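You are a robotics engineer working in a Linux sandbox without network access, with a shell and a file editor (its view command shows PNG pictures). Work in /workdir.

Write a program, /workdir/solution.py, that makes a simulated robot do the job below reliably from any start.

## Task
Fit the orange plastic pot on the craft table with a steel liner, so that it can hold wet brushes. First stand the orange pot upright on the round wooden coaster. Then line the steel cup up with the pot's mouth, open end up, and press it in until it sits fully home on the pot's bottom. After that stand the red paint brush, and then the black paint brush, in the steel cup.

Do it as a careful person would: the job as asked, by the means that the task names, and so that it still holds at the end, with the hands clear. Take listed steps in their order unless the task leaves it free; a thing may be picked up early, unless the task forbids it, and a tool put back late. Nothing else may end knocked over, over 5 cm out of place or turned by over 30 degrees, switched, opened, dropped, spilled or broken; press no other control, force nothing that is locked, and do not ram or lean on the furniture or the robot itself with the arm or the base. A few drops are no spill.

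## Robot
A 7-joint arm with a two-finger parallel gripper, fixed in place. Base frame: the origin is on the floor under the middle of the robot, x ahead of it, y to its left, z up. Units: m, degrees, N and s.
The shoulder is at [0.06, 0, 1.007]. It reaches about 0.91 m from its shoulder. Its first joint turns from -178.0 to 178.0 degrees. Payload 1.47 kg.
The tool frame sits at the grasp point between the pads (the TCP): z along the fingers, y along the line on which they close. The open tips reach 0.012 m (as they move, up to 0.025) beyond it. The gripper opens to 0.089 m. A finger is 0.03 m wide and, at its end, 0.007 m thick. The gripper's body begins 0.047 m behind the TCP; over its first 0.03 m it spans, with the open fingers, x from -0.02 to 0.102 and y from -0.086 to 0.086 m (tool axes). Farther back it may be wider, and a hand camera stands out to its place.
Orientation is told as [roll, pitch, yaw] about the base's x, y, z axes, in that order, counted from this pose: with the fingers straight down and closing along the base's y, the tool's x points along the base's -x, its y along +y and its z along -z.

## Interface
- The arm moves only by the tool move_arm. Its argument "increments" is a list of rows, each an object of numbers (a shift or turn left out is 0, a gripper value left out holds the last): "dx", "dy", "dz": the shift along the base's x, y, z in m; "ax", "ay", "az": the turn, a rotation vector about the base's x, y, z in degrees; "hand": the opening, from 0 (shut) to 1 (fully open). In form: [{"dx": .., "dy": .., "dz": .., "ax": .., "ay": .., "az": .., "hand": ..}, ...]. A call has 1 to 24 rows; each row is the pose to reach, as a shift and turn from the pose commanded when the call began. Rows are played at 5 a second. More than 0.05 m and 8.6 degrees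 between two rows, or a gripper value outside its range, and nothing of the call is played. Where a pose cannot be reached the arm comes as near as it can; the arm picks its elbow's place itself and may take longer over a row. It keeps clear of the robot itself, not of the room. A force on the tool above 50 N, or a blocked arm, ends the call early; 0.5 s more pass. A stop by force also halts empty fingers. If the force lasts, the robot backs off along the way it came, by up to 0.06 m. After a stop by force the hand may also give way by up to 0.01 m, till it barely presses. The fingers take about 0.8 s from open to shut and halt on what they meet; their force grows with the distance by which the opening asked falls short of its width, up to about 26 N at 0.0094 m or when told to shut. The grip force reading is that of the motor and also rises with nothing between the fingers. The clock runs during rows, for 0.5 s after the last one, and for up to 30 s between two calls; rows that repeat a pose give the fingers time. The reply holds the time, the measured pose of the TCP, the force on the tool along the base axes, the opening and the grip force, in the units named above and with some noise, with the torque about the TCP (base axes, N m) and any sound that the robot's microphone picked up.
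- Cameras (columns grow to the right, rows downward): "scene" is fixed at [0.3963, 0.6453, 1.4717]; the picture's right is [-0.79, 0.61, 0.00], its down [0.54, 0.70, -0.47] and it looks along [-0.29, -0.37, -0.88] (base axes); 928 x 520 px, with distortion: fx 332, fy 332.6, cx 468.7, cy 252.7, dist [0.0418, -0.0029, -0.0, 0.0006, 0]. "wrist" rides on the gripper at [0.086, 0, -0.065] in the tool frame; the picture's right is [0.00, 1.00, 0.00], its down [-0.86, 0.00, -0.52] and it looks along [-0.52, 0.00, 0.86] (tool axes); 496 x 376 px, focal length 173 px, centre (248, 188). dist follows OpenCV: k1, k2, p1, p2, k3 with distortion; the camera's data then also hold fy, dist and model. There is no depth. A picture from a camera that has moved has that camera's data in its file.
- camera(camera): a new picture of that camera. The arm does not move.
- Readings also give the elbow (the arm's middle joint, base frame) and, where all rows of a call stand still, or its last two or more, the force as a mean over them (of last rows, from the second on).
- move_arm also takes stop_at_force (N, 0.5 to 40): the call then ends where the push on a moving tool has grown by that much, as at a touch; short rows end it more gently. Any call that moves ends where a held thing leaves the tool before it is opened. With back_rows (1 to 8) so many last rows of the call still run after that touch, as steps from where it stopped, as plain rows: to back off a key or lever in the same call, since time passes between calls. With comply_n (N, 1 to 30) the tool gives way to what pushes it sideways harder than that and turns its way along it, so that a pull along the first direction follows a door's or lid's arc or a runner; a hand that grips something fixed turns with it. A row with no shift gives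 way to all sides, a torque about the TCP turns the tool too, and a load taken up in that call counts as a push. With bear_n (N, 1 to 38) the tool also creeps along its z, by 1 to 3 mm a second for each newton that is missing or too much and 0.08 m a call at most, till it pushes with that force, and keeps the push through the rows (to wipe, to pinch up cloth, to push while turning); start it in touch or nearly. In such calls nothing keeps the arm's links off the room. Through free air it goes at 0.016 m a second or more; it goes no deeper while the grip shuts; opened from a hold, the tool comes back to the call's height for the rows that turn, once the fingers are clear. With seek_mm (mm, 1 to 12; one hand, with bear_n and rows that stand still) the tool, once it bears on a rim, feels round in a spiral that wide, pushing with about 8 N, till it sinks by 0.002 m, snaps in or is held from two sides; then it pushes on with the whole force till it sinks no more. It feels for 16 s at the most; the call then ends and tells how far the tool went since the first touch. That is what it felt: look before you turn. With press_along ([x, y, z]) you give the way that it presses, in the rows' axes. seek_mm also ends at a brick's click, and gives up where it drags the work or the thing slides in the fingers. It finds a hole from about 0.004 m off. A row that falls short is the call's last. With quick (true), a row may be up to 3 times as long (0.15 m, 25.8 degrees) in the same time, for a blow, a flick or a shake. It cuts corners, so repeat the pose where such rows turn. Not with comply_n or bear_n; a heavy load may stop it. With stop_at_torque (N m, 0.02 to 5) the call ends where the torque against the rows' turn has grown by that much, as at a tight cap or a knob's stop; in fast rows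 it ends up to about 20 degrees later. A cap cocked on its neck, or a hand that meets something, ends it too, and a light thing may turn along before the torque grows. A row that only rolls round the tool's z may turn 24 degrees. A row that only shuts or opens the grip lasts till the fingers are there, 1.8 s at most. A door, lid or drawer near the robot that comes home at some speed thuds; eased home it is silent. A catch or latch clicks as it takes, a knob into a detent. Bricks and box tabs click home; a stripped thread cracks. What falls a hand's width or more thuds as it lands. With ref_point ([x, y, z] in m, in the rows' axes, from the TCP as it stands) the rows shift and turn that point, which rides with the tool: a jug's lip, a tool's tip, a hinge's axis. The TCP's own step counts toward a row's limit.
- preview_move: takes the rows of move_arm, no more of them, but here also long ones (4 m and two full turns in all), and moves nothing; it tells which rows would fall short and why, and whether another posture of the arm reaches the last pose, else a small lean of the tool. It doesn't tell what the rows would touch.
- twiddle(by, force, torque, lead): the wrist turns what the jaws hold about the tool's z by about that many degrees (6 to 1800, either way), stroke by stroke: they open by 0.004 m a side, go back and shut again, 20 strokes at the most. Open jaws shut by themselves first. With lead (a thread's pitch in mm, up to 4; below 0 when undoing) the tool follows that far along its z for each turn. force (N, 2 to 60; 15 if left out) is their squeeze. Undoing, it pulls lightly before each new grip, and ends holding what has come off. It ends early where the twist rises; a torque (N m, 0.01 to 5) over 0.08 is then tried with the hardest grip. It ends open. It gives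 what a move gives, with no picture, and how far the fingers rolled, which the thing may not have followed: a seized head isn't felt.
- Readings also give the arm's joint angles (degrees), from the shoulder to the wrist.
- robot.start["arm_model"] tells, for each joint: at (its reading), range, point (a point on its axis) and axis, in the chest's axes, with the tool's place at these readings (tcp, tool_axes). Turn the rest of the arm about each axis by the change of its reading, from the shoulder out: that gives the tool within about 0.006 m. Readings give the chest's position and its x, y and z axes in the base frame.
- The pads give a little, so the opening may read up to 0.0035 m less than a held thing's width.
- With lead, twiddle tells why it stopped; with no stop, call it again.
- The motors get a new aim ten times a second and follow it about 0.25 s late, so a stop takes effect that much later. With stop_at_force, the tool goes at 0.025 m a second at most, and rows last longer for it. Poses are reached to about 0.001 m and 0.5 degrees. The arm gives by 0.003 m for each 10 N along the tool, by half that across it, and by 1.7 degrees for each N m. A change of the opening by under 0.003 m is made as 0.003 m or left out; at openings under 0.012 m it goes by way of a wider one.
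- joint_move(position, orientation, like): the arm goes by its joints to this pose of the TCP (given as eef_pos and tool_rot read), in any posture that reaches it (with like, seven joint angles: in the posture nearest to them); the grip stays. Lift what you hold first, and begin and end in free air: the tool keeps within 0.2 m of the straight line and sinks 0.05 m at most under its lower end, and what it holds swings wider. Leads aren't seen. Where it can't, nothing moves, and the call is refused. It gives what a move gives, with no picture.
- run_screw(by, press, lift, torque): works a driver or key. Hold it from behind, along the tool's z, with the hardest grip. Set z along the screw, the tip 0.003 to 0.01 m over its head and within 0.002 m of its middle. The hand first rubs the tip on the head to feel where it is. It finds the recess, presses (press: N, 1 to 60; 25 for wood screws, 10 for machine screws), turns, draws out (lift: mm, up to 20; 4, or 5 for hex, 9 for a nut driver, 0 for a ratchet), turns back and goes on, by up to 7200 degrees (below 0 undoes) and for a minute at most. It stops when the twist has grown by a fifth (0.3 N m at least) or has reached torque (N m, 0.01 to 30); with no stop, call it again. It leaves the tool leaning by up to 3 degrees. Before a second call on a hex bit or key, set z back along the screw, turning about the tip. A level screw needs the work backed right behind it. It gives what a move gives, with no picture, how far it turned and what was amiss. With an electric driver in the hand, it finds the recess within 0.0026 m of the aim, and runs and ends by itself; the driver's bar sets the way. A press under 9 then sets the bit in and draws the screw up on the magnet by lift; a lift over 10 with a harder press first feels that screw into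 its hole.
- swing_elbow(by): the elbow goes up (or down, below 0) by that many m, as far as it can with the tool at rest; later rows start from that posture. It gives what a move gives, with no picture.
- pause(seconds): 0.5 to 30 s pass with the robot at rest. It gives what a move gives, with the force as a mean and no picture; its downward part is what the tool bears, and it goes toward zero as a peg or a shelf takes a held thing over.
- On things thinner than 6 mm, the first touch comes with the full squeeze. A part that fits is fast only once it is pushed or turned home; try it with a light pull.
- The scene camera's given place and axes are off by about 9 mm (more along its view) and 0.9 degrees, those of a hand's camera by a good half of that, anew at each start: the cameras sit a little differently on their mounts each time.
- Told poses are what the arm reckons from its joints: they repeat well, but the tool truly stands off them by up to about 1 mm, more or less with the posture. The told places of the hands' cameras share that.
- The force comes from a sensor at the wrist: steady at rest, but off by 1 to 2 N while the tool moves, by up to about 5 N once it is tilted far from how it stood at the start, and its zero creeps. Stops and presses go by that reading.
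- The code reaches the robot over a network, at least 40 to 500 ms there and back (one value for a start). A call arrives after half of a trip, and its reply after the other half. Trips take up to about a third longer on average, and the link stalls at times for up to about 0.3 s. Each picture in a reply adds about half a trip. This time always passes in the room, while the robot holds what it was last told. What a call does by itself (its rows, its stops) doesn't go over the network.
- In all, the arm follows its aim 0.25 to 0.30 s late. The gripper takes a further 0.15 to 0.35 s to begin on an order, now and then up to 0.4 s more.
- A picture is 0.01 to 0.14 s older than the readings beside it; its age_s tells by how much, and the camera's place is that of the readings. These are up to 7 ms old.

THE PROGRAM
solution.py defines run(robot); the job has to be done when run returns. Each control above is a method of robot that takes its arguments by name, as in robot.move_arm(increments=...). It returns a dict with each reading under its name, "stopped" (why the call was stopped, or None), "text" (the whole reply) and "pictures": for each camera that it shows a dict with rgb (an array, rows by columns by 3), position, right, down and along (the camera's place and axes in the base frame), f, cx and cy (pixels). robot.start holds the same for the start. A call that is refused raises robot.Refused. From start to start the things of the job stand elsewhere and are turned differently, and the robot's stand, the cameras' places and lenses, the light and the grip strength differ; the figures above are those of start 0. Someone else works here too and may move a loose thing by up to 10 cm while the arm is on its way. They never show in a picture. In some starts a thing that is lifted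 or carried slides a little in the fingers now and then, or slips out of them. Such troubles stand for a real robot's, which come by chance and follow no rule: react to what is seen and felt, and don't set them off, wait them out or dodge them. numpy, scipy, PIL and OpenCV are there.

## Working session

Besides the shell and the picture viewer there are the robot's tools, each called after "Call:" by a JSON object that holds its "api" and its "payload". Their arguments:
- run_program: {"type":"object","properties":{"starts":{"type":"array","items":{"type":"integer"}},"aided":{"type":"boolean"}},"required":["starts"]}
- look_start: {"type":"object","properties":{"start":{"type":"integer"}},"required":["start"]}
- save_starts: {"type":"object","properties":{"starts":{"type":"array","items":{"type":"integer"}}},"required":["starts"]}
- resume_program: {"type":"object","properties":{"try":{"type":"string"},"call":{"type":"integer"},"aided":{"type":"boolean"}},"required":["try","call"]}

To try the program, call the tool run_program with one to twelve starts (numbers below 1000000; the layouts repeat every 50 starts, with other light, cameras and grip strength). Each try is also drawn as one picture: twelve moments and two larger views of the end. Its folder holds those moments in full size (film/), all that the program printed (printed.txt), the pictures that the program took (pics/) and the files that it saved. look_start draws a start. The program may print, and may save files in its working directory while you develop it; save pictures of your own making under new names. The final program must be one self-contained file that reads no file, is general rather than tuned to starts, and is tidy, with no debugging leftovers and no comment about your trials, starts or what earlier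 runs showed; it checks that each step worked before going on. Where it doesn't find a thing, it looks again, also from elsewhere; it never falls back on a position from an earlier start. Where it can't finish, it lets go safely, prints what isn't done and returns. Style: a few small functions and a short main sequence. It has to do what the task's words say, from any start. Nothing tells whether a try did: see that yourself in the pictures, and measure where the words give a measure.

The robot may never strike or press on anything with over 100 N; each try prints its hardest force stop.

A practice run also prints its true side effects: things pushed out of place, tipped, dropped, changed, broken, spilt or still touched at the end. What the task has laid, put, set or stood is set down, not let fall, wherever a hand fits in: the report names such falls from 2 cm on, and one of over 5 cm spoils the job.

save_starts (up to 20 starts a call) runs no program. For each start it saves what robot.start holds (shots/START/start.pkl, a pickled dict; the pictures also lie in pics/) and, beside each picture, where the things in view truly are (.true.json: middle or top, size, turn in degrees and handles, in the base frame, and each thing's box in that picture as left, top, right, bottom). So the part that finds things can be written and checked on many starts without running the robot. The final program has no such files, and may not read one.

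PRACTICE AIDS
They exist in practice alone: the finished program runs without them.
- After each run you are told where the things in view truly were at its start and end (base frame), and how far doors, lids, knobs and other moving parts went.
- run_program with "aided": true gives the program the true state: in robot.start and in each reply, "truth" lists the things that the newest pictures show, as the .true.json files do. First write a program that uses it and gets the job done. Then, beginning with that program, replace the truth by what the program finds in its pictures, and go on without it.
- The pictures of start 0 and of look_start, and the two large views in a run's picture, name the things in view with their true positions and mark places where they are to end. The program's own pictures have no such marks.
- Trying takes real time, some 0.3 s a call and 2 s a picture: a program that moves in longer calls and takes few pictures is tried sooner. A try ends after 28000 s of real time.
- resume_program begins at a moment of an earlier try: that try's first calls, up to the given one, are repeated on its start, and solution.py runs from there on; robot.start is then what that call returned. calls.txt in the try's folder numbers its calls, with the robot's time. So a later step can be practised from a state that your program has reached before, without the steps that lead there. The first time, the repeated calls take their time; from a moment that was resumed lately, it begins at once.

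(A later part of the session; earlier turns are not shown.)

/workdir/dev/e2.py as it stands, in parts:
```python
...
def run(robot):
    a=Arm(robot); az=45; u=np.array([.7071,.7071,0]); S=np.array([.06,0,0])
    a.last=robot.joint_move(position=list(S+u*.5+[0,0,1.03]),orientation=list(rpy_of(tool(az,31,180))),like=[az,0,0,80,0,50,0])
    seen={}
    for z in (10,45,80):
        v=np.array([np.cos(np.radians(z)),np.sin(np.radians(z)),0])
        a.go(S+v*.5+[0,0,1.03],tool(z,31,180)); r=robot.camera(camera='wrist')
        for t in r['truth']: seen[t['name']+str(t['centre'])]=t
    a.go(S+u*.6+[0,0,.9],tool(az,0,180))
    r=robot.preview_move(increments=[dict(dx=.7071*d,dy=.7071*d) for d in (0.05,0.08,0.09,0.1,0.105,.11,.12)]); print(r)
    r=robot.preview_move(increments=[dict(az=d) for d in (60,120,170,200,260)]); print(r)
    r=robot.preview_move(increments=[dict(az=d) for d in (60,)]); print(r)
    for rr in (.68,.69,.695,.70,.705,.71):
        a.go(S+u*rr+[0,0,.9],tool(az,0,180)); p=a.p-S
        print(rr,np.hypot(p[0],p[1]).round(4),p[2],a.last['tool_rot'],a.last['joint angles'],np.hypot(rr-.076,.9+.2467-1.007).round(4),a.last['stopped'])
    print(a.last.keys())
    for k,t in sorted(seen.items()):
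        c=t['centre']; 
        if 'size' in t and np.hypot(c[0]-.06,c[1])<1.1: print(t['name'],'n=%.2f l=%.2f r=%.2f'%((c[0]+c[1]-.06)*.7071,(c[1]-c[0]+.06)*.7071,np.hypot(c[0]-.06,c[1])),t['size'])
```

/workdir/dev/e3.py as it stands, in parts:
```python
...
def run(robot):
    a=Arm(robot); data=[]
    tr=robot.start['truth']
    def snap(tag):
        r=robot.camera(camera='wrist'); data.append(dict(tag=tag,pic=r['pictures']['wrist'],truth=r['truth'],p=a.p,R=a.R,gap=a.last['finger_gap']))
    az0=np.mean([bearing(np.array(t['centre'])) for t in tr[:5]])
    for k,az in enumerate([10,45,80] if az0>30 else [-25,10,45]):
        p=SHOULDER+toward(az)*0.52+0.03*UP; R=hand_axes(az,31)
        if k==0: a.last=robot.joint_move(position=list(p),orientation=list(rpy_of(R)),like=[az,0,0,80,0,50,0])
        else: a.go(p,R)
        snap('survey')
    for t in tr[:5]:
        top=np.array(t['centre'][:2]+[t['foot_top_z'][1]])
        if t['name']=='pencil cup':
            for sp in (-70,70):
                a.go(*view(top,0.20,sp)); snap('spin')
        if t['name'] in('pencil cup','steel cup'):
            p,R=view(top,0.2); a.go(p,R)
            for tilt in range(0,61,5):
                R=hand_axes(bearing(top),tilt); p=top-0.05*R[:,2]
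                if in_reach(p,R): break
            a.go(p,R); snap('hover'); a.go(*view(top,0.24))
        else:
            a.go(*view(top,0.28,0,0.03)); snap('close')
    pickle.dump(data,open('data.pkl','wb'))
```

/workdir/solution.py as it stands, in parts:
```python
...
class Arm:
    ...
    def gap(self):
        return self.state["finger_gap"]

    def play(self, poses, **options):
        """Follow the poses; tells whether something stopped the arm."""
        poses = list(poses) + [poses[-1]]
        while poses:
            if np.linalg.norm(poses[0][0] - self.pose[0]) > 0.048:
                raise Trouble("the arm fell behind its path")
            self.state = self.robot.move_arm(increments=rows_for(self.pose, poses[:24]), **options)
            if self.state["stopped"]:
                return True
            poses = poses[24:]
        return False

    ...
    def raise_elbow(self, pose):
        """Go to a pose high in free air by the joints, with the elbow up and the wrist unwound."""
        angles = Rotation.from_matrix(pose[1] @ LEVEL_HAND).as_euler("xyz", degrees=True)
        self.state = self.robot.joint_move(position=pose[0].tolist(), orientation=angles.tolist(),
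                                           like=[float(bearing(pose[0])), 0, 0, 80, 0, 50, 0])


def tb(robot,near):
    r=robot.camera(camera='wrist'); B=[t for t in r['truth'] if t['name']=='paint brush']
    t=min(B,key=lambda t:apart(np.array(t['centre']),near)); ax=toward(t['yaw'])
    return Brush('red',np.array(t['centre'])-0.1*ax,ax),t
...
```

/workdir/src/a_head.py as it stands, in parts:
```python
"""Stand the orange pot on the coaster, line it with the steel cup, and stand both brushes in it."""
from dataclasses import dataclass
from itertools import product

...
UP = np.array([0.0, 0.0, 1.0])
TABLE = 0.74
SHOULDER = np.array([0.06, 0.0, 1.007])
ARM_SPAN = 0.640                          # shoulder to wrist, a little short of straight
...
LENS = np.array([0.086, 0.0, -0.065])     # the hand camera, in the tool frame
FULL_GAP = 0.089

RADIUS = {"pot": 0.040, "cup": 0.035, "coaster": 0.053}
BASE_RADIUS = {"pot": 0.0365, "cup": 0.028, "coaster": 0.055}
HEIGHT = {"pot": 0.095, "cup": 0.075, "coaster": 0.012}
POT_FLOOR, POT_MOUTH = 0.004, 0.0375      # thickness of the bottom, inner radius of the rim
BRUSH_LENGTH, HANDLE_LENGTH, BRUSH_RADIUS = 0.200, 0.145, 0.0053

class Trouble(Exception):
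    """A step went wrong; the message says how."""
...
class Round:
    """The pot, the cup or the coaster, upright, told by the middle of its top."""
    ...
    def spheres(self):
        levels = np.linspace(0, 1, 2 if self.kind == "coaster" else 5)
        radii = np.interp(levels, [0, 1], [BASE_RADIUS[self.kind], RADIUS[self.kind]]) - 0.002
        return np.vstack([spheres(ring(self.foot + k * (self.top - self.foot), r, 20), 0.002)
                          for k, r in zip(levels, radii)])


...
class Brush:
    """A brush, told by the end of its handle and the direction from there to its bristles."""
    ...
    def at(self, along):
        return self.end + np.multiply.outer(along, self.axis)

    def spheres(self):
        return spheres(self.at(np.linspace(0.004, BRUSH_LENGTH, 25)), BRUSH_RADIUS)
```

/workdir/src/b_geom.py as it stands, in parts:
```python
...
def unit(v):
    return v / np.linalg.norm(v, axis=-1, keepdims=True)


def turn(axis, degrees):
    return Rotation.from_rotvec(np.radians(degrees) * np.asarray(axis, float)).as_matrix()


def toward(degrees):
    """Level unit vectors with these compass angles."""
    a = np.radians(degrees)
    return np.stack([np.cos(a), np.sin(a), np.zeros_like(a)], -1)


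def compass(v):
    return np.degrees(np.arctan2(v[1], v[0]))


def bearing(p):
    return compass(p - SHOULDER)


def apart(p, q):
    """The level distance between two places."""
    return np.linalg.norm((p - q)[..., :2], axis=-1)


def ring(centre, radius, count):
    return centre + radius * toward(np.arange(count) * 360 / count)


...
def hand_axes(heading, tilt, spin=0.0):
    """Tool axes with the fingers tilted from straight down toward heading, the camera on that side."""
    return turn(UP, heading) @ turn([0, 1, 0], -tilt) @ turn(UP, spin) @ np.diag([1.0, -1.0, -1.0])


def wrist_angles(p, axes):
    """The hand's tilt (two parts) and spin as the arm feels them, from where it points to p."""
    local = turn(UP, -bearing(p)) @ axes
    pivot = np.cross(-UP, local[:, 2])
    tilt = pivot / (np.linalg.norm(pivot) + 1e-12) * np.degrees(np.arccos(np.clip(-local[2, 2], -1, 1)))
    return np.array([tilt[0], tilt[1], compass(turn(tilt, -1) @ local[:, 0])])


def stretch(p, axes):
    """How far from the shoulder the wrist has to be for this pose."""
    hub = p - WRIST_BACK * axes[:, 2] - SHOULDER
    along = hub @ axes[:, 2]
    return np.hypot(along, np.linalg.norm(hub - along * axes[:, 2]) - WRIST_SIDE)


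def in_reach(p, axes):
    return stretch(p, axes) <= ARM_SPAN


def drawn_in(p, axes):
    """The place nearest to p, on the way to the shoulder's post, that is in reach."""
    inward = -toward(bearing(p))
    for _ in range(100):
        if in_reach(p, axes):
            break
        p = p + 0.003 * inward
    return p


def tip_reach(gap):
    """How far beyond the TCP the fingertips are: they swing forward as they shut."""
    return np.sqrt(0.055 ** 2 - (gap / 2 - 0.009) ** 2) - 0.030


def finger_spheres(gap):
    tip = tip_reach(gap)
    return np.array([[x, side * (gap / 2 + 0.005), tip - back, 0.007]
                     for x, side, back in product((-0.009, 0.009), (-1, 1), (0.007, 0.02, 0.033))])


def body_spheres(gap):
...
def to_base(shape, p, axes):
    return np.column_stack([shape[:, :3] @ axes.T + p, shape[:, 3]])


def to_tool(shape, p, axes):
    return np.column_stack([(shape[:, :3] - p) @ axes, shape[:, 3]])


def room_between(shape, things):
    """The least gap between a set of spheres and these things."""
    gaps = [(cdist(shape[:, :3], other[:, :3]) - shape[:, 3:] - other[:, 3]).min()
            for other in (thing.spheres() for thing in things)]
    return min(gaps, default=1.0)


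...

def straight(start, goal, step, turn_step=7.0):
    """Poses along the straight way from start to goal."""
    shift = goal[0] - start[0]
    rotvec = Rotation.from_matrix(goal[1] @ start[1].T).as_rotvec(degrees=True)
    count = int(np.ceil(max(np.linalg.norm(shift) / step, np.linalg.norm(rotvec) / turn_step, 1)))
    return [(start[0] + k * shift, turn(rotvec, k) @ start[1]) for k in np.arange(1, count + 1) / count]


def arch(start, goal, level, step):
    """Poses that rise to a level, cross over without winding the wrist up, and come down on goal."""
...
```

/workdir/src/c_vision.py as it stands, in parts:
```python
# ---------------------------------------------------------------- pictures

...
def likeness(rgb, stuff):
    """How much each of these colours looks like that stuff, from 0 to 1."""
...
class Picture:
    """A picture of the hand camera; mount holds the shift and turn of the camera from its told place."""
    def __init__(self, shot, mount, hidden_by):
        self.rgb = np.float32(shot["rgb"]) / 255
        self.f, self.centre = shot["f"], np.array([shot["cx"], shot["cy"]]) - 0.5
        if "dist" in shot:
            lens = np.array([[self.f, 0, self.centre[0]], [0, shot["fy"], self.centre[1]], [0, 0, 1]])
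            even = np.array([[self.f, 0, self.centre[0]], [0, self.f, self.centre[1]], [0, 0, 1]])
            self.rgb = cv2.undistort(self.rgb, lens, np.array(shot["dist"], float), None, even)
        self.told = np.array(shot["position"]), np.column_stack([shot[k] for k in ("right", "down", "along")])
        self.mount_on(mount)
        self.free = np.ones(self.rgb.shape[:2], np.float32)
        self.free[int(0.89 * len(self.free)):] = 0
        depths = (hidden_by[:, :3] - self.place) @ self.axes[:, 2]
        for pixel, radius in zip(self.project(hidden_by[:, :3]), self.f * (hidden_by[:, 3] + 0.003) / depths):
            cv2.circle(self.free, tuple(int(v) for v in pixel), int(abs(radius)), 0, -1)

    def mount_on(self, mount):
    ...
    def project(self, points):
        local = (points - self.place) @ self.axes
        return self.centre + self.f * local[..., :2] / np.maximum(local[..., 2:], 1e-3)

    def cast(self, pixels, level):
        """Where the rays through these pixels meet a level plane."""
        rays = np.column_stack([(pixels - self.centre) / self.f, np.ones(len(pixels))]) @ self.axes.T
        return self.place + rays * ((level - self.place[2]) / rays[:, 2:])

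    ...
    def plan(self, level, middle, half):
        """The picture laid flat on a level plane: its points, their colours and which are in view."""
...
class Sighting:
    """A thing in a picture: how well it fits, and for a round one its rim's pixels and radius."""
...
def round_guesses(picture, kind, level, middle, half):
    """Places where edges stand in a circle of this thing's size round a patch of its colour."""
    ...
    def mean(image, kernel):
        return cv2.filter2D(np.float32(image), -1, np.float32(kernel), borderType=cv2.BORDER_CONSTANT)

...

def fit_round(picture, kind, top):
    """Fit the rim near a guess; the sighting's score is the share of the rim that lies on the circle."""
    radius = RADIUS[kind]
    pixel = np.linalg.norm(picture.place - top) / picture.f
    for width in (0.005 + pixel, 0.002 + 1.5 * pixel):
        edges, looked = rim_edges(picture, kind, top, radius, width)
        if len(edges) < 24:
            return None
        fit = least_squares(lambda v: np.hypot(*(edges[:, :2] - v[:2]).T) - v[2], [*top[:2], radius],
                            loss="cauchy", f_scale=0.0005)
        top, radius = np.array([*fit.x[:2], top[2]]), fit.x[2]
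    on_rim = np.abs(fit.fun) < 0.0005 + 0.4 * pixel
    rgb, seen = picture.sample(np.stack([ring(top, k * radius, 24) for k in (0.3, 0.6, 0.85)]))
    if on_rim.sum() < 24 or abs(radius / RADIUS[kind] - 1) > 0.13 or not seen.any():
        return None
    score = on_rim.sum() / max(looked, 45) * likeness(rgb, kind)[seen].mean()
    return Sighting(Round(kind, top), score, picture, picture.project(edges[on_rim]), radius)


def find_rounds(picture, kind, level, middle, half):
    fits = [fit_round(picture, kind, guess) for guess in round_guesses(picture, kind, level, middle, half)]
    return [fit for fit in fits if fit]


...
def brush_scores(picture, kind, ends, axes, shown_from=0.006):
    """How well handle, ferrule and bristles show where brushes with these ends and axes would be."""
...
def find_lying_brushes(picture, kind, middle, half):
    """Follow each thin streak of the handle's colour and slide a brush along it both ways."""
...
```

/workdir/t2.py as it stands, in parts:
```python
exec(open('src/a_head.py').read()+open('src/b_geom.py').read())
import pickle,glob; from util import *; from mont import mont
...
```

```bash
cd /workdir && python3 - <<'E'
import re
def sub(f,a,b):
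    s=open(f).read(); assert s.count(a)==1,(f,a,s.count(a)); open(f,'w').write(s.replace(a,b))
# geometry: obstacles as one array of spheres
sub('src/b_geom.py',open('src/b_geom.py').read().split('def room_between')[1].split('def straight')[0],'''(shape, obstacles):
    """The least gap between two sets of spheres."""
    return (cdist(shape[:, :3], obstacles[:, :3]) - shape[:, 3:] - obstacles[:, 3]).min(initial=1.0)


def table_room(shape):
    return (shape[:, 2] - shape[:, 3]).min() - TABLE


def hand_room(poses, gap, obstacles):
    """The least gap of the hand to the obstacles, and of its body to flat things on the table."""
    body = np.vstack([to_base(body_spheres(gap), *pose) for pose in poses])
    fingers = np.vstack([to_base(finger_spheres(gap), *pose) for pose in poses])
    return min(room_between(np.vstack([body, fingers]), obstacles), table_room(body) - 0.012)


''')
sub('src/b_geom.py','''def in_reach(p, axes):
    return stretch(p, axes) <= ARM_SPAN
''','''def in_reach(p, axes):
    return stretch(p, axes) <= ARM_SPAN


def tilt_of(axes):
    return np.degrees(np.arccos(np.clip(-axes[2, 2], -1, 1)))


def strain(p, axes):
    """How awkward a pose is for the arm; infinite where it cannot be taken."""
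    sideways, forward, spin = wrist_angles(p, axes)
    if not in_reach(p, axes) or abs(spin) > 150:
        return np.inf
    return 0.3 * abs(sideways) + 0.5 * max(forward, 0) + 0.08 * abs(spin) + 400 * max(stretch(p, axes) - 0.62, 0)


def raised(pose, height):
    return pose[0] + height * UP, pose[1]


def backed(pose, distance):
    return pose[0] - distance * pose[1][:, 2], pose[1]
''')
sub('src/b_geom.py','''def finger_spheres(gap):''','''def tip_height(p, axes, gap):
    """The height of the fingers' lowest corner over the table."""
    corners = [[x, side * (gap / 2 + thick), tip_reach(gap) - back] for x, side, (thick, back)
               in product((-0.0155, 0.0155), (-1, 1), ((0.007, 0), (0.012, 0.008)))]
    return p[2] + (corners @ axes[2]).min() - TABLE


def finger_spheres(gap):''')
# vision: hidden shapes
sub('src/c_vision.py','''        depths = (hidden_by[:, :3] - self.place) @ self.axes[:, 2]
        for pixel, radius in zip(self.project(hidden_by[:, :3]), self.f * (hidden_by[:, 3] + 0.003) / depths):
            cv2.circle(self.free, tuple(int(v) for v in pixel), int(abs(radius)), 0, -1)
''','''        for shape in hidden_by:
            self.hide(shape)

    def hide(self, shape):
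        """Take what lies behind a convex body, told by spheres, as out of view."""
        depths = np.maximum((shape[:, :3] - self.place) @ self.axes[:, 2], 0.01)
        radii = self.f * (shape[:, 3] + 0.002) / depths
        outline = self.project(shape[:, :3])[:, None] + radii[:, None, None] * ring(0, 1, 12)[:, :2]
        cv2.fillConvexPoly(self.free, cv2.convexHull(np.int32(np.clip(outline, -2000, 2000)).reshape(-1, 2)), 0)

    def without(self, shape):
        """A copy of the picture in which that body counts as hiding what is behind it."""
        other = copy(self)
        other.free = self.free.copy()
        other.hide(shape)
        return other
''')
sub('src/a_head.py','from dataclasses import dataclass\nfrom itertools import product','from copy import copy\nfrom dataclasses import dataclass\nfrom itertools import product')
sub('src/c_vision.py','''def fit_round(picture, kind, top):''','''def fit_round(picture, kind, top, filling=None):''')
sub('src/c_vision.py','''* likeness(rgb, kind)[seen].mean()''','''* likeness(rgb, filling or kind)[seen].mean()''')
open('src/c_vision.py','a').write('''def find_standing_brush(picture, kind, pot):
    """Try every way in which a brush can stand on the cup's floor and lean on the pot's rim."""
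    grid = np.mgrid[-0.024:0.0241:0.004, -0.024:0.0241:0.004, 0:1].reshape(3, -1).T
    feet = pot.foot + CUP_FLOOR * UP + grid[np.linalg.norm(grid, axis=1) < 0.0245]
    rests = ring(pot.top, POT_MOUTH - BRUSH_RADIUS, 90)
    ends = np.repeat(feet, len(rests), axis=0)
    axes = unit(np.tile(rests, (len(feet), 1)) - ends)
    scores = brush_scores(picture, kind, ends, axes, shown_from=0.11)
    alike = scores >= 0.9 * scores.max()
    return Sighting(Brush(kind, ends[alike].mean(0), unit(axes[alike].mean(0))), scores.max(), picture)


''')
sub('src/a_head.py','''BRUSH_LENGTH,''','''CUP_FLOOR = 0.006                         # the liner's floor over the pot's foot
BRUSH_LENGTH,''')
E
cat > src/d_arm.py <<'E'
# ---------------------------------------------------------------- the arm

LEVEL_HAND = np.diag([-1.0, 1.0, -1.0])   # the tool's axes at roll, pitch and yaw zero


def rows_for(start, poses):
    names = ("dx", "dy", "dz", "ax", "ay", "az")
    return [dict(zip(names, map(float, [*(p - start[0]),
                                        *Rotation.from_matrix(axes @ start[1].T).as_rotvec(degrees=True)])))
            for p, axes in poses]


class Arm:
    """Moves by poses in the base frame; a pose is the TCP's place and the tool's axes."""

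    def __init__(self, robot):
        self.robot, self.state = robot, robot.start
        self.load = None        # spheres, in the tool frame, of what the fingers hold
        self.taken_at = None    # the pose in which they took it

    @property
    def pose(self):
        turned = Rotation.from_euler("xyz", self.state["tool_rot"], degrees=True).as_matrix()
        return np.array(self.state["eef_pos"]), turned @ LEVEL_HAND

    @property
    def gap(self):
        return self.state["finger_gap"]

    def play(self, poses, **options):
        """Follow the poses; tells whether something stopped the arm."""
        poses = list(poses) + [poses[-1]]
        while poses:
            if np.linalg.norm(poses[0][0] - self.pose[0]) > 0.048:
                raise Trouble("the arm fell behind its path")
            self.state = self.robot.move_arm(increments=rows_for(self.pose, poses[:24]), **options)
            if "left the tool" in (self.state["stopped"] or "") and self.load is not None:
                self.load = None
                raise Trouble("it slipped out of the fingers")
            if self.state["stopped"]:
                return True
            poses = poses[24:]
        return False

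    def follow(self, poses):
        """Go through free air and make sure of the arrival."""
        if self.play(poses):
            raise Trouble("the arm was stopped: " + self.state["stopped"])
        for _ in range(2):
            if len(straight(self.pose, poses[-1], 0.0015, 1.0)) > 1:
                self.play(straight(self.pose, poses[-1], 0.02))
        if len(straight(self.pose, poses[-1], 0.004, 3.0)) > 1:
            raise Trouble("the arm did not reach its aim")

    def line(self, pose, step=0.02):
        self.follow([(drawn_in(p, axes), axes) for p, axes in straight(self.pose, pose, step)])

    def feel(self, pose, force, step=0.004):
        """Creep toward a pose; tells whether the hand met that force on the way."""
        return self.play(straight(self.pose, pose, step), stop_at_force=force)

    def room(self, poses, obstacles):
        room = hand_room(poses, self.gap, obstacles)
        if self.load is not None:
            load = np.vstack([to_base(self.load, *pose) for pose in poses])
            room = min(room, room_between(load, obstacles), table_room(load))
        return room

    def route(self, goal, obstacles):
        """The lowest arch to goal on which the hand and its load clear the obstacles."""
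        step, lowest = (0.035, TABLE + 0.16) if self.load is None else (0.02, TABLE)
        enough = min(0.02, self.room([self.pose, goal], obstacles) - 0.002)
        for level in max(lowest, self.pose[0][2], goal[0][2]) + np.arange(0, 0.2, 0.02):
            poses = arch(self.pose, goal, level, step)
            if self.room(poses, obstacles) >= enough:
                break
        return poses

    def travel(self, goal, obstacles):
        self.follow(self.route(goal, obstacles))

    def can_follow(self, *legs):
        """Ask the robot whether it would reach all along these runs of poses."""
        poses = [leg[k] for leg in legs for k in np.unique(np.linspace(len(leg) - 1, 0, 24 // len(legs), False, dtype=int))]
        return "fall short" not in self.robot.preview_move(increments=rows_for(self.pose, poses))["text"]

    def open_to(self, gap):
        self.state = self.robot.move_arm(increments=[{"hand": float(min(gap / FULL_GAP, 1))}])

    def take(self, thing, width):
        """Shut the fingers on a thing and make sure by their gap that they have it."""
        self.open_to(0)
        if abs(self.gap - width) > 0.005:
            self.open_to(width + 0.018)
            raise Trouble(f"the fingers missed the {NAME[thing.kind]}")
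        self.load, self.taken_at = to_tool(thing.spheres(), *self.pose), self.pose

    def let_go(self):
        """Open the fingers and draw them back."""
        self.load = None
        self.open_to(self.gap + 0.02)
        self.line(backed(self.pose, 0.05))

    def raise_elbow(self, pose):
        """Go to a pose high in free air by the joints, with the elbow up and the wrist unwound."""
        angles = Rotation.from_matrix(pose[1] @ LEVEL_HAND).as_euler("xyz", degrees=True)
        self.state = self.robot.joint_move(position=pose[0].tolist(), orientation=angles.tolist(),
                                           like=[float(bearing(pose[0])), 0, 0, 80, 0, 50, 0])


E
cat > src/e_scene.py <<'E'
# ---------------------------------------------------------------- keeping track of the things

GOOD_FIT = 0.55


def survey_pose(side):
    return SHOULDER + 0.52 * toward(side) + 0.03 * UP, hand_axes(side, 31)


def view_pose(p, height, spin=0.0):
    """A pose with the camera this high over p, or as near to that as the arm reaches."""
    for tilt in range(25, 61, 5):
        axes = hand_axes(bearing(p), tilt, spin)
        if in_reach(p + height * UP - axes @ LENS, axes):
            break
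    return drawn_in(p + height * UP - axes @ LENS, axes), axes


def middle_of(thing):
    return thing.top if isinstance(thing, Round) else thing.at(BRUSH_LENGTH / 2)


class Scene:
    """Where the things are, kept up to date with the hand camera."""

    def __init__(self, arm):
        self.arm, self.mount, self.things = arm, np.zeros(6), {}
        self.table_middle = None    # the middle of where the things stood at first
        self.pressed = False        # whether the cup has been felt to sit on the pot's bottom

    def __getitem__(self, kind):
        return self.things[kind]

    def obstacles(self, *but):
        return np.vstack([np.empty((0, 4))] + [t.spheres() for kind, t in self.things.items() if kind not in but])

    def at_pot(self, kind, within=0.03):
        """Whether a thing was last seen under or in the pot."""
        if kind not in self.things or "pot" not in self.things:
            return False
        thing = self[kind]
        return apart(thing.top, self["pot"].top) < within if kind in HEIGHT else thing.axis[2] > 0.7

    def picture(self):
        hand = np.vstack([finger_spheres(self.arm.gap), body_spheres(self.arm.gap)[:4]])
        shapes = [hand[hand[:, 1] > 0], hand[hand[:, 1] < 0]]
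        if self.arm.load is not None:
            shapes.append(self.arm.load)
        shot = self.arm.robot.camera(camera="wrist")["pictures"]["wrist"]
        return Picture(shot, self.mount, [to_base(shape, *self.arm.pose) for shape in shapes])

    def pots(self, picture, middle, half):
        """The pot, bare or with the cup in it, each time fitted at the height at which it would stand."""
        level = self["pot"].top[2] if "pot" in self.things else TABLE + HEIGHT["pot"]
        guesses = [(top, None) for top in round_guesses(picture, "pot", level, middle, half)]
        guesses += [(top, "cup") for top in round_guesses(picture, "cup", level - CUP_SINK, middle, half)]
        for top, filling in guesses:
            on_coaster = "coaster" in self.things and apart(top, self["coaster"].top) < 0.05
            level = TABLE + HEIGHT["pot"] + on_coaster * HEIGHT["coaster"]
            yield fit_round(picture, "pot", picture.cast(picture.project(top[None]), level)[0], filling)

    def sightings(self, kind, picture, middle, half):
        """What a picture shows of a thing, on the table or at the pot."""
        pot = self.things.get("pot")
        if kind == "pot":
            return self.pots(picture, middle, half)
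        if kind == "coaster":
            if pot and self.arm.load is None:
                picture = picture.without(pot.spheres())
            guesses = round_guesses(picture, kind, TABLE + HEIGHT[kind], middle, half)
            return [fit_round(picture, kind, top) for top in guesses + [middle] * (kind in self.things)]
        if kind == "cup":
            found = find_rounds(picture, kind, TABLE + HEIGHT[kind], middle, half)
            if pot:
                found = [seen for seen in found if apart(seen.thing.top, pot.top) > 0.05]
                found.append(fit_round(picture, kind, pot.top - CUP_SINK * UP))
            return found
        found = find_lying_brushes(picture, kind, middle, half)
        if self.at_pot("cup") and apart(middle, pot.top) < half + 0.05:
            found.append(find_standing_brush(picture, kind, pot))
        return found

    def spot(self, kind, picture, middle=None, half=0.16):
        """Find a thing in a picture, by default round its last place, and note where it is."""
        middle = middle_of(self[kind]) if middle is None else middle
        best = max(filter(None, self.sightings(kind, picture, middle, half)), key=lambda s: s.score, default=None)
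        if best is None or best.score < GOOD_FIT:
            return None
        self.things[kind] = best.thing
        return best

    def survey(self, kinds):
        """Sweep over the table till these things are found; gives the sightings of each."""
        seen = {kind: [] for kind in kinds}
        start = bearing(self.arm.pose[0])
        sides = list(range(-105, 141, 35))
        while sides and (len(sides) > 5 or not all(seen.values())):
            aim = np.mean([bearing(middle_of(t)) for t in self.things.values()] or [start / 2])
            side = min(sides, key=lambda s: abs(s - aim))
            sides.remove(side)
            self.arm.travel(survey_pose(side), self.obstacles())
            picture = self.picture()
            for kind in kinds:
                seen[kind] += filter(None, [self.spot(kind, picture, picture.place, 0.55)])
                if seen[kind]:
                    self.things[kind] = max(seen[kind], key=lambda s: s.score).thing
        return seen

    def view(self, kind, height=0.28, back=0.04, spin=0.0):
        p = middle_of(self[kind])
        self.arm.travel(view_pose(p - back * toward(bearing(p) + spin), height, spin), self.obstacles())
        return self.picture()

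    def locate(self, kind):
        """Look at a thing from close by; failing that from other sides, then all over the table."""
        for _ in range(2):
            for back, spin in ((0.04, 0), (0.1, 50), (0.1, -50)):
                if kind in self.things and self.spot(kind, self.view(kind, 0.28, back, spin)):
                    return self[kind]
            if not self.survey([kind])[kind]:
                break
        raise Trouble(f"the {NAME[kind]} is not to be found")

    def calibrate(self):
        """Find all the things, then the camera's true place on the hand from several views of them."""
        seen = self.survey(list(NAME))
        for kind in NAME:
            if not seen[kind]:
                self.locate(kind)
        for _ in range(3):
            seen["pot"] += filter(None, [self.spot("pot", self.view("pot", 0.2, 0, spin)) for spin in (-70, 70)])
            groups = [[s for s in seen[kind] if apart(s.thing.top, self[kind].top) < 0.025] for kind in HEIGHT]
            if len(groups[0]) >= 3:
                mount, misfit = fit_mount([group for group in groups if group])
                if misfit < 2.5:
                    self.mount = mount
                    self.table_middle = np.mean([middle_of(t) for t in self.things.values()], axis=0)
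                    return
            seen = self.survey(list(HEIGHT))
        raise Trouble("the views of the pot do not agree")

    def inspect(self):
        """Look the pot over, with what should be under it and in it."""
        kinds = [kind for kind in NAME if self.at_pot(kind, 0.08)]
        picture = self.view("pot", 0.28, 0.09)
        for kind in kinds:
            if not self.spot(kind, picture):
                self.locate(kind)
        self.pressed &= self.at_pot("cup")


E
cat > src/f_plan.py <<'E'
# ---------------------------------------------------------------- choosing poses

GRIP_DEPTH = {"pot": 0.028, "cup": 0.012}     # how far the fingertips reach down the outer wall
PINCH_GAP = 0.028                             # the opening with which the fingers come down round a brush


def crowding(room):
    """What it costs to have only this much room; infinite where it is too little."""
    return np.inf if room < 0.003 else 2000 * max(0.025 - room, 0)


def vessel_pose(kind, top, heading, tilt):
    axes = hand_axes(heading, tilt)
    return top - GRIP_DEPTH[kind] * UP - tip_reach(2 * RADIUS[kind]) * axes[:, 2], axes


def best_heading(kind, top, tilt, lift, obstacles):
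    """The cheapest way to hold a vessel at top and lift it: its cost and the heading's offset."""
    def cost(offset):
        pose = vessel_pose(kind, top, bearing(top) + offset, tilt)
        return (max(strain(*pose), strain(*raised(pose, lift)))
                + crowding(hand_room([pose, backed(pose, 0.04)], FULL_GAP, obstacles)))
    return min((cost(offset), offset) for offset in range(-90, 91, 15))


def plan_vessel(vessel, goal, lift, obstacles):
    """The one tilt and the two headings with which to take a vessel and to set it down at goal."""
    plans = []
    for tilt in range(0, 61, 5):
        (here, take), (there, put) = (best_heading(vessel.kind, top, tilt, height, obstacles)
                                      for top, height in ((vessel.top, 0.04), (goal, lift)))
        plans.append((here + there + 0.5 * tilt, tilt, take, put))
    if min(plans)[0] == np.inf:
        raise Trouble(f"there is no way to carry the {NAME[vessel.kind]}")
    return min(plans)[1:]


def pinch_pose(brush, grip, gap=2 * BRUSH_RADIUS, height=0.0):
    """The pose for a grip (along, pitch, roll, spin) with the fingertips this high over the table."""
    along, pitch, roll, spin = grip
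    axes = turn(brush.axis, roll) @ hand_axes(compass(-brush.axis), pitch, spin)
    p = brush.at(along) - tip_reach(gap) * axes[:, 2]
    return backed((p, axes), (height - tip_height(p, axes, gap)) / -axes[2, 2])


def grips_on(brush, obstacles, alongs, pitches, rolls):
    """The grips that can be had on a lying brush, each with its cost, the cheapest first."""
    found = []
    for grip in product(alongs, pitches, rolls, (0, 180)):
        pose = pinch_pose(brush, grip)
        cost = max(strain(*pose), strain(*raised(pose, 0.03))) + abs(grip[2]) + 0.05 * grip[3]
        if cost < np.inf:
            cost += crowding(hand_room([pose, backed(pose, 0.05)], PINCH_GAP, obstacles))
        if cost < np.inf:
            found.append((cost, grip))
    return sorted(found)


def in_hand(brush, pose):
    return Brush(brush.kind, (brush.end - pose[0]) @ pose[1], brush.axis @ pose[1])


def stands_for(held, scene, count):
    """The cheapest poses that stand a held brush on the cup's floor, leaning almost on the rim."""
    pot, rise = scene["pot"], HEIGHT["pot"] - CUP_FLOOR
    neighbours = np.vstack([np.empty((0, 4))] + [scene[kind].spheres() for kind in BRUSHES
                                                 if kind != held.kind and scene.at_pot(kind)])
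    across = unit(np.cross(held.axis, [0.0, 0.0, 1.0]))
    own = np.column_stack([held.axis, across, np.cross(held.axis, across)])
    options = []
    for lean, side in product((12, 20), bearing(pot.top) + np.arange(0, 360, 30)):
        axis = turn(toward(side + 90), lean) @ UP
        end = pot.foot + CUP_FLOOR * UP + (0.028 - rise * np.tan(np.radians(lean))) * toward(side)
        squeeze = 3000 * max(0.012 - room_between(Brush(held.kind, end, axis).spheres(), neighbours), 0)
        for swing in range(0, 360, 20):
            across = turn(axis, swing) @ toward(side + 90)
            axes = np.column_stack([axis, across, np.cross(axis, across)]) @ own.T
            pose = end - axes @ held.end, axes
            if tilt_of(axes) < 82:
                cost = max(strain(*pose), strain(*raised(pose, rise + 0.02)))
                options.append((cost + squeeze + lean + 0.4 * tilt_of(axes), pose))
    obstacles, chosen = scene.obstacles(held.kind), []
    for cost, pose in sorted(options, key=lambda option: option[0]):
        if cost == np.inf or len(chosen) >= count and cost >= chosen[count - 1][0]:
            break
        path = [pose, backed(pose, 0.04)] + [raised(pose, h) for h in (0.03, 0.06, 0.09)]
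        cost += crowding(min(hand_room(path, 0.03, neighbours), hand_room(path, 0.03, obstacles) + 0.005))
        if cost < np.inf:
            chosen = sorted(chosen + [(cost, pose)], key=lambda option: option[0])
    return chosen[:count]


def standing_grips(brush, scene):
    """Grips from which a lying brush can go straight into the cup, each with its pose there, the best first."""
    grips = grips_on(brush, scene.obstacles(brush.kind), [0.135], range(-10, 41, 10), range(-20, 21, 5))
    stands, plans = {}, []
    for cost, grip in grips:
        key = grip[1], grip[3]
        if key not in stands:
            stands[key] = stands_for(in_hand(brush, pinch_pose(brush, grip)), scene, 1)
        plans += [(cost + more, grip, pose) for more, pose in stands[key]]
    return [plan[1:] for plan in sorted(plans, key=lambda plan: plan[0])]


def resting_places(brush, scene):
    """Free places for a lying brush on the way to the table's middle, the handiest first."""
    obstacles, here, places = scene.obstacles(brush.kind), middle_of(brush), []
    for share, swing in product(np.linspace(0.2, 1, 5), range(-180, 180, 30)):
        middle = here + share * (scene.table_middle - here) * [1, 1, 0]
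        axis = turn(UP, swing) @ brush.axis
        moved = Brush(brush.kind, middle - BRUSH_LENGTH / 2 * axis, axis)
        pose = pinch_pose(moved, (0.135, 20, 0, 0))
        cost = (strain(*pose) + crowding(hand_room([pose], PINCH_GAP, obstacles)) + 0.05 * abs(swing)
                + crowding(room_between(moved.spheres(), obstacles) - 0.02) + 50 * apart(middle, here))
        places.append((cost, moved))
    return [moved for cost, moved in sorted(places, key=lambda place: place[0]) if cost < np.inf]


E
cat > src/g_steps.py <<'E'
# ---------------------------------------------------------------- the steps

def approach(scene, kind, pose_for):
    """Hover just short of the pose for a thing, and make sure from there that it has not moved."""
    for _ in range(3):
        was = scene[kind]
        scene.arm.travel(backed(pose_for(was), 0.05), scene.obstacles())
        if not scene.spot(kind, scene.picture()):
            raise Trouble(f"the {NAME[kind]} is no longer in its place")
        if np.abs(scene[kind].spheres() - was.spheres()).max() < 0.008:
            return scene[kind]
        raise Trouble(f"the {NAME[kind]} has been moved")


def pick_vessel(scene, kind, offset, tilt):
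    arm = scene.arm

    def pose_for(vessel):
        return vessel_pose(kind, vessel.top, bearing(vessel.top) + offset, tilt)

    arm.open_to(FULL_GAP)
    vessel = approach(scene, kind, pose_for)
    arm.line(backed(pose_for(vessel), GRIP_DEPTH[kind] + 0.012))
    if arm.feel(pose_for(vessel), 3, 0.005):
        raise Trouble(f"the fingers met something at the {NAME[kind]}")
    arm.take(vessel, 2 * RADIUS[kind])
    arm.line(raised(arm.pose, 0.035), 0.01)


def hover_over(scene, carried, target, pose_for, stand_off):
    """Carry the load toward a target till the target is seen where it was thought to be."""
    for _ in range(4):
        was = scene[target]
        p, axes = pose_for(was)
        scene.arm.travel((drawn_in(p - stand_off * unit(axes[:, 0] * [1, 1, 0]), axes), axes), scene.obstacles(carried))
        if not scene.spot(target, scene.picture()):
            raise Trouble(f"the {NAME[target]} is no longer in its place")
        if apart(middle_of(scene[target]), middle_of(was)) < 0.008:
            return pose_for(scene[target])
    raise Trouble(f"the {NAME[target]} does not keep still")


def stand_pot(scene):
    arm, rise = scene.arm, HEIGHT["pot"] * UP
    coaster, pot = scene.locate("coaster"), scene.locate("pot")
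    inside = [kind for kind in ("pot", "cup") if scene.at_pot(kind)]
    tilt, take, put = plan_vessel(pot, coaster.top + rise, 0.025, scene.obstacles(*inside))
    pick_vessel(scene, "pot", take, tilt)
    above = hover_over(scene, "pot", "coaster", lambda coaster: raised(
        vessel_pose("pot", coaster.top + rise, bearing(coaster.top) + put, tilt), 0.025), 0.04)
    arm.line(above)
    if not arm.feel(raised(above, -0.031), 3, 0.003):
        raise Trouble("the pot did not come down on the coaster")
    scene.things["pot"] = Round("pot", scene["coaster"].top + rise)
    arm.let_go()


def insert_cup(scene):
    """Let the cup down into the pot till the fingertips that hold it meet the pot's rim."""
    arm, lift = scene.arm, HEIGHT["cup"] - GRIP_DEPTH["cup"] + 0.02
    pot, cup = scene["pot"], scene.locate("cup")
    tilt, take, put = plan_vessel(cup, pot.top + GRIP_DEPTH["cup"] * UP, lift, scene.obstacles("pot", "cup"))
    pick_vessel(scene, "cup", take, tilt)
    above = hover_over(scene, "cup", "pot", lambda pot: raised(
        vessel_pose("cup", pot.top + GRIP_DEPTH["cup"] * UP, bearing(pot.top) + put, tilt), lift), 0.07)
    arm.line(above)
    touched = arm.feel(raised(above, -lift - 0.005), 3)
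    if not touched or above[0][2] - arm.pose[0][2] < lift - 0.015:
        raise Trouble("the cup did not go into the pot")
    scene.things["cup"] = Round("cup", scene["pot"].top - CUP_SINK * UP)
    arm.let_go()


def press_cup(scene):
    """Push on the cup's rim with the shoulders of the half-open fingers till it sinks no more."""
    arm = scene.arm

    def pose_for(pot, tilt):
        axes = hand_axes(bearing(pot.top), tilt)
        return pot.top - CUP_SINK * UP - 0.017 * axes[:, 2], axes

    tilt = next(t for t in range(0, 91, 3) if in_reach(*raised(pose_for(scene["pot"], t), 0.03)))
    arm.open_to(0.038)
    home = pose_for(approach(scene, "pot", lambda pot: pose_for(pot, tilt)), tilt)
    arm.line(raised(home, 0.03))
    for force in (15, 35):
        touched = arm.feel(raised(home, -0.015), force, 0.003)
        short = arm.pose[0][2] - home[0][2]
        print("press", tilt, force, touched, round(short * 1e3, 1), arm.state["force"])
        if short < 0.006:
            break
    arm.open_to(0.02)
    arm.line(raised(home, 0.05))
    if not touched or short >= 0.006:
        raise Trouble("the cup does not sit on the pot's bottom")
    scene.pressed = True


def line_pot(scene):
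    if not scene.at_pot("cup"):
        insert_cup(scene)
    press_cup(scene)


def pick_brush(scene, kind, grip):
    """Feel for the table on both sides of a brush; a rolled hand has to follow it down as it shuts."""
    arm = scene.arm
    arm.open_to(PINCH_GAP)
    brush = approach(scene, kind, lambda brush: pinch_pose(brush, grip, PINCH_GAP))
    arm.line(pinch_pose(brush, grip, PINCH_GAP, 0.018))
    for gap in (PINCH_GAP, 0.019, 0.013) if abs(grip[2]) > 5 else (PINCH_GAP,):
        arm.open_to(gap)
        arm.feel(pinch_pose(brush, grip, gap, -0.003), 3, 0.002)
        if tip_height(*arm.pose, gap) > 0.004:
            raise Trouble(f"the fingers met something at the {NAME[kind]}")
    if abs(grip[2]) > 15:
        arm.play([backed(arm.pose, -0.0012)])
    arm.take(brush, 2 * BRUSH_RADIUS)
    held = in_hand(brush, arm.pose)
    arm.line(raised(arm.pose, 0.03), 0.01)
    return held


def set_down(arm, pose, obstacles):
    """Bring the load over a pose, lower it till it touches, and let go."""
    arm.travel(raised(pose, 0.03), obstacles)
    arm.feel(raised(pose, -0.003), 3, 0.003)
    arm.let_go()


def bring_brush_near(scene, kind):
    """Lay a brush that cannot be taken the right way where it can."""
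    arm, brush, obstacles = scene.arm, scene[kind], scene.obstacles(kind)
    grips = grips_on(brush, obstacles, (0.03, 0.06, 0.1, 0.135, 0.16), range(-45, 46, 15), range(-32, 33, 4))
    grips.sort(key=lambda option: option[0] + 100 * abs(option[1][0] - BRUSH_LENGTH / 2))
    for (_, grip), place in product(grips[:5], resting_places(brush, scene)[:12]):
        take, put = pinch_pose(brush, grip), pinch_pose(place, grip)
        if strain(*put) + crowding(hand_room([put], PINCH_GAP, obstacles)) < np.inf and arm.can_follow(
                arm.route(take, obstacles), arch(take, put, take[0][2] + 0.03, 0.03)):
            print("relay", grip)
            pick_brush(scene, kind, grip)
            scene.things[kind] = place
            return set_down(arm, put, obstacles)
    raise Trouble(f"the {NAME[kind]} is out of reach")


def stand_brush(scene, kind):
    arm, lift = scene.arm, HEIGHT["pot"] - CUP_FLOOR + 0.02
    brush, obstacles = scene.locate(kind), scene.obstacles(kind)
    for grip, stand in standing_grips(brush, scene)[:8]:
        take = pinch_pose(brush, grip)
        if arm.can_follow(arm.route(take, obstacles), arch(take, stand, stand[0][2] + lift, 0.03)):
            break
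    else:
        return bring_brush_near(scene, kind)
    held = pick_brush(scene, kind, grip)
    scene.picture()
    for _, stand in stands_for(held, scene, 8):
        route = arm.route(raised(stand, lift), obstacles)
        if arm.can_follow(route, [stand]):
            break
    else:
        raise Trouble(f"there is no way to stand the {NAME[kind]}")
    print(kind, grip, np.round(wrist_angles(*take)), np.round(wrist_angles(*stand)))
    arm.follow(route)
    scene.picture()
    touched = arm.feel(raised(stand, -0.004), 2)
    print("stand", touched, round((arm.pose[0][2] - stand[0][2]) * 1e3, 1))
    if arm.pose[0][2] - stand[0][2] > 0.03:
        raise Trouble(f"the {NAME[kind]} did not go into the cup")
    scene.things[kind] = Brush(kind, arm.pose[0] + arm.pose[1] @ held.end, arm.pose[1] @ held.axis)
    arm.let_go()


def recover(scene):
    """Put back what the fingers still hold, and take the hand up and clear."""
    arm = scene.arm
    if arm.load is not None:
        arm.line(raised(arm.pose, 0.1))
        set_down(arm, arm.taken_at, scene.obstacles())
    arm.play(straight(arm.pose, raised(backed(arm.pose, 0.03), 0.05), 0.02))


STEPS = (("stand the pot on the coaster", lambda scene: scene.at_pot("coaster", 0.012), stand_pot),
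         ("press the cup into the pot", lambda scene: scene.pressed, line_pot),
         ("stand the red brush in the cup", lambda scene: scene.at_pot("red"), lambda scene: stand_brush(scene, "red")),
         ("stand the black brush in the cup", lambda scene: scene.at_pot("black"), lambda scene: stand_brush(scene, "black")))


def run(robot):
    scene = Scene(Arm(robot))
    left = STEPS
    for _ in range(14):
        try:
            if scene.table_middle is None:
                scene.arm.raise_elbow(survey_pose(bearing(scene.arm.pose[0])))
                scene.calibrate()
            else:
                scene.inspect()
            left = [step for step in STEPS if not step[1](scene)]
            if not left:
                print("Done.")
                return
            scene.arm.state = robot.swing_elbow(by=0.2)
            left[0][2](scene)
        except (Trouble, robot.Refused) as trouble:
            print(f"Trying to {left[0][0]}: {trouble}.")
            recover(scene)
    print("Not done: " + "; ".join(step[0] for step in left) + ".")
E
python3 - <<'E'
s=open('/workdir/src/a_head.py').read()
s=s.replace('''RADIUS = {"pot"''','''NAME = {"pot": "orange pot", "coaster": "coaster", "cup": "steel cup", "red": "red brush", "black": "black brush"}
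BRUSHES = ("red", "black")
RADIUS = {"pot"''',1)
s=s.replace('''CUP_FLOOR = 0.006 ''','''CUP_SINK = HEIGHT["pot"] - POT_FLOOR - HEIGHT["cup"]   # the liner's rim under the pot's
CUP_FLOOR = 0.006 ''')
open('/workdir/src/a_head.py','w').write(s)
E
cat > dev/log.py <<'E'


# ---- development logging (not part of the final program)
import pickle as _pk
_run, _spot, _picture, _fit_mount = run, Scene.spot, Scene.picture, fit_mount
_LOG, _PICS = [], []
def _log(*a): _LOG.append(' '.join(str(x) for x in a))
class _Rob:
    def __init__(s, r): s._r, s.start, s.Refused, s.n, s.truth, s.clock = r, r.start, r.Refused, 0, None, 0
    def __getattr__(s, k):
        def f(**kw):
            o = getattr(s._r, k)(**kw); s.n += 1
            if o.get('truth') and k == 'camera': s.truth = o['truth']
            s.clock = o.get('clock', s.clock)
            if k == 'camera': s.shot = o['pictures']['wrist']
            elif k == 'preview_move': _log(s.n, 'preview', o['text'][:300].replace('\n', ' '))
            else: _log(s.n, k, len(kw.get('increments', [])), {a: b for a, b in kw.items() if a not in ('increments', 'position', 'orientation', 'like')}, 't', o.get('clock'), o.get('eef_pos'), 'gap', o.get('finger_gap'), 'F', o.get('force'), 'J', o.get('joint angles'), 'elb', o.get('elbow'), o.get('stopped') or '', [l for l in o['text'].split('\n') if 'sound' in l or 'heard' in l] or '')
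            return o
        return f
def _pic(self):
    p = _picture(self); r = self.arm.robot
    _PICS.append(dict(n=r.n, shot=r.shot, truth=r.truth, pose=self.arm.pose, gap=self.arm.gap, load=self.arm.load, mount=self.mount, things=dict((k, vars(t)) for k, t in self.things.items())))
    _log(r.n, 'PICTURE', len(_PICS) - 1)
    for t in (r.truth or []):
        if t['name'] in ('pencil cup', 'steel cup', 'wooden coaster', 'paint brush'):
            c = np.array(t['centre']); p0, R = self.arm.pose
            if self.arm.load is not None and np.linalg.norm(c - p0) < .1: _log('     near hand', t['name'], np.round((c - p0) @ R, 4), 'tilt', t.get('tilt'))
    return p
def _sp(self, kind, picture, *a):
    s = _spot(self, kind, picture, *a); e = ''
    if s and self.arm.robot.truth:
        nm = dict(pot='pencil cup', cup='steel cup', coaster='wooden coaster').get(kind, 'paint brush')
        e = 'err %.1f' % (1e3 * min([apart(np.array(t['centre']), middle_of(s.thing)) for t in self.arm.robot.truth if t['name'] == nm] or [9]))
    _log('     spot', kind, s and '%.2f %s r%.1f' % (s.score, np.round(middle_of(s.thing), 4), s.radius * 1e3), s and kind in BRUSHES and np.round(s.thing.axis, 2) or '' if False else '', e)
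    return s
def fit_mount(groups):
    m, r = _fit_mount(groups); _log('     mount', [len(g) for g in groups], np.round(m[:3] * 1e3, 1), np.round(m[3:], 2), round(r, 2)); return m, r
Scene.spot, Scene.picture = _sp, _pic
_print = print
def print(*a): _print(*a); _log('>>>', *a)
def run(robot):
    try: _run(_Rob(robot))
    finally:
        open('log.txt', 'w').write('\n'.join(_LOG)); _pk.dump(_PICS, open('pics.pkl', 'wb'))
E
cat > build.sh <<'E'
#!/bin/sh
cd /workdir
cat src/[a-g]_*.py > solution.py
[ "$1" = final ] || cat dev/log.py >> solution.py
python3 -c "import ast;ast.parse(open('solution.py').read())" && wc -l solution.py
E
chmod +x build.sh; ./build.sh
cat > t6.py <<'E'
exec(''.join(open(f).read() for f in sorted(__import__('glob').glob('src/[a-f]_*.py'))))
import json,time,sys
for st in range(30):
    T=json.load(open(f'shots/{st}/pics/000_scene.true.json'))['things']
    sc=Scene(None)
    for k,t in zip(NAME,T):
        c=np.array(t['centre'])
        sc.things[k]=Round(k,np.array([*c[:2],TABLE+HEIGHT[k]])) if k in HEIGHT else Brush(k,c-.1*toward(t['yaw']),toward(t['yaw']))
    sc.table_middle=np.mean([middle_of(t) for t in sc.things.values()],axis=0)
    t0=time.time()
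    o='%2d pot %s'%(st,plan_vessel(sc['pot'],sc['coaster'].top+.095*UP,.025,sc.obstacles('pot')))
    sc.things['pot']=Round('pot',sc['coaster'].top+.095*UP)
    o+=' cup %s'%(plan_vessel(sc['cup'],sc['pot'].top+.012*UP,.083,sc.obstacles('pot','cup')),)
    sc.things['cup']=Round('cup',sc['pot'].top-CUP_SINK*UP)
    for k in BRUSHES:
        P=standing_grips(sc[k],sc)
        if not P:
            g=grips_on(sc[k],sc.obstacles(k),(0.03, 0.06, 0.1, 0.135, 0.16), range(-45, 46, 15), range(-32, 33, 4))
            pl=resting_places(sc[k],sc); o+=' RELAY %s r%.2f'%(g[0][1],apart(middle_of(pl[0]),SHOULDER)); sc.things[k]=pl[0]
            P=standing_grips(sc[k],sc)
        g,pose=P[0]; h=in_hand(sc[k],pinch_pose(sc[k],g))
        b=Brush(k,pose[0]+pose[1]@h.end,pose[1]@h.axis)
        o+=' | %s %s %s lean %.0f@%.0f room %.0f'%(g[1:],np.round(wrist_angles(*pinch_pose(sc[k],g))).astype(int),np.round(wrist_angles(*pose)).astype(int),np.degrees(np.arccos(b.axis[2])),(compass(b.axis)-bearing(sc['pot'].top)+180)%360-180,1e3*hand_room([pose],.03,sc.obstacles(k)))
        sc.things[k]=b
    print(o,'%.1fs'%(time.time()-t0))
E
python3 t6.py
```

```text
1092 solution.pyTraceback (most recent call last):
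  File "<stdin>", line 92, in <module>
  File "<stdin>", line 3, in sub
AssertionError: ('src/a_head.py', 'BRUSH_LENGTH,', 2)
Traceback (most recent call last):
  File "/workdir/t6.py", line 14, in <module>
    sc.things['cup']=Round('cup',sc['pot'].top-CUP_SINK*UP)
                                               ^^^^^^^^
NameError: name 'CUP_SINK' is not defined
```

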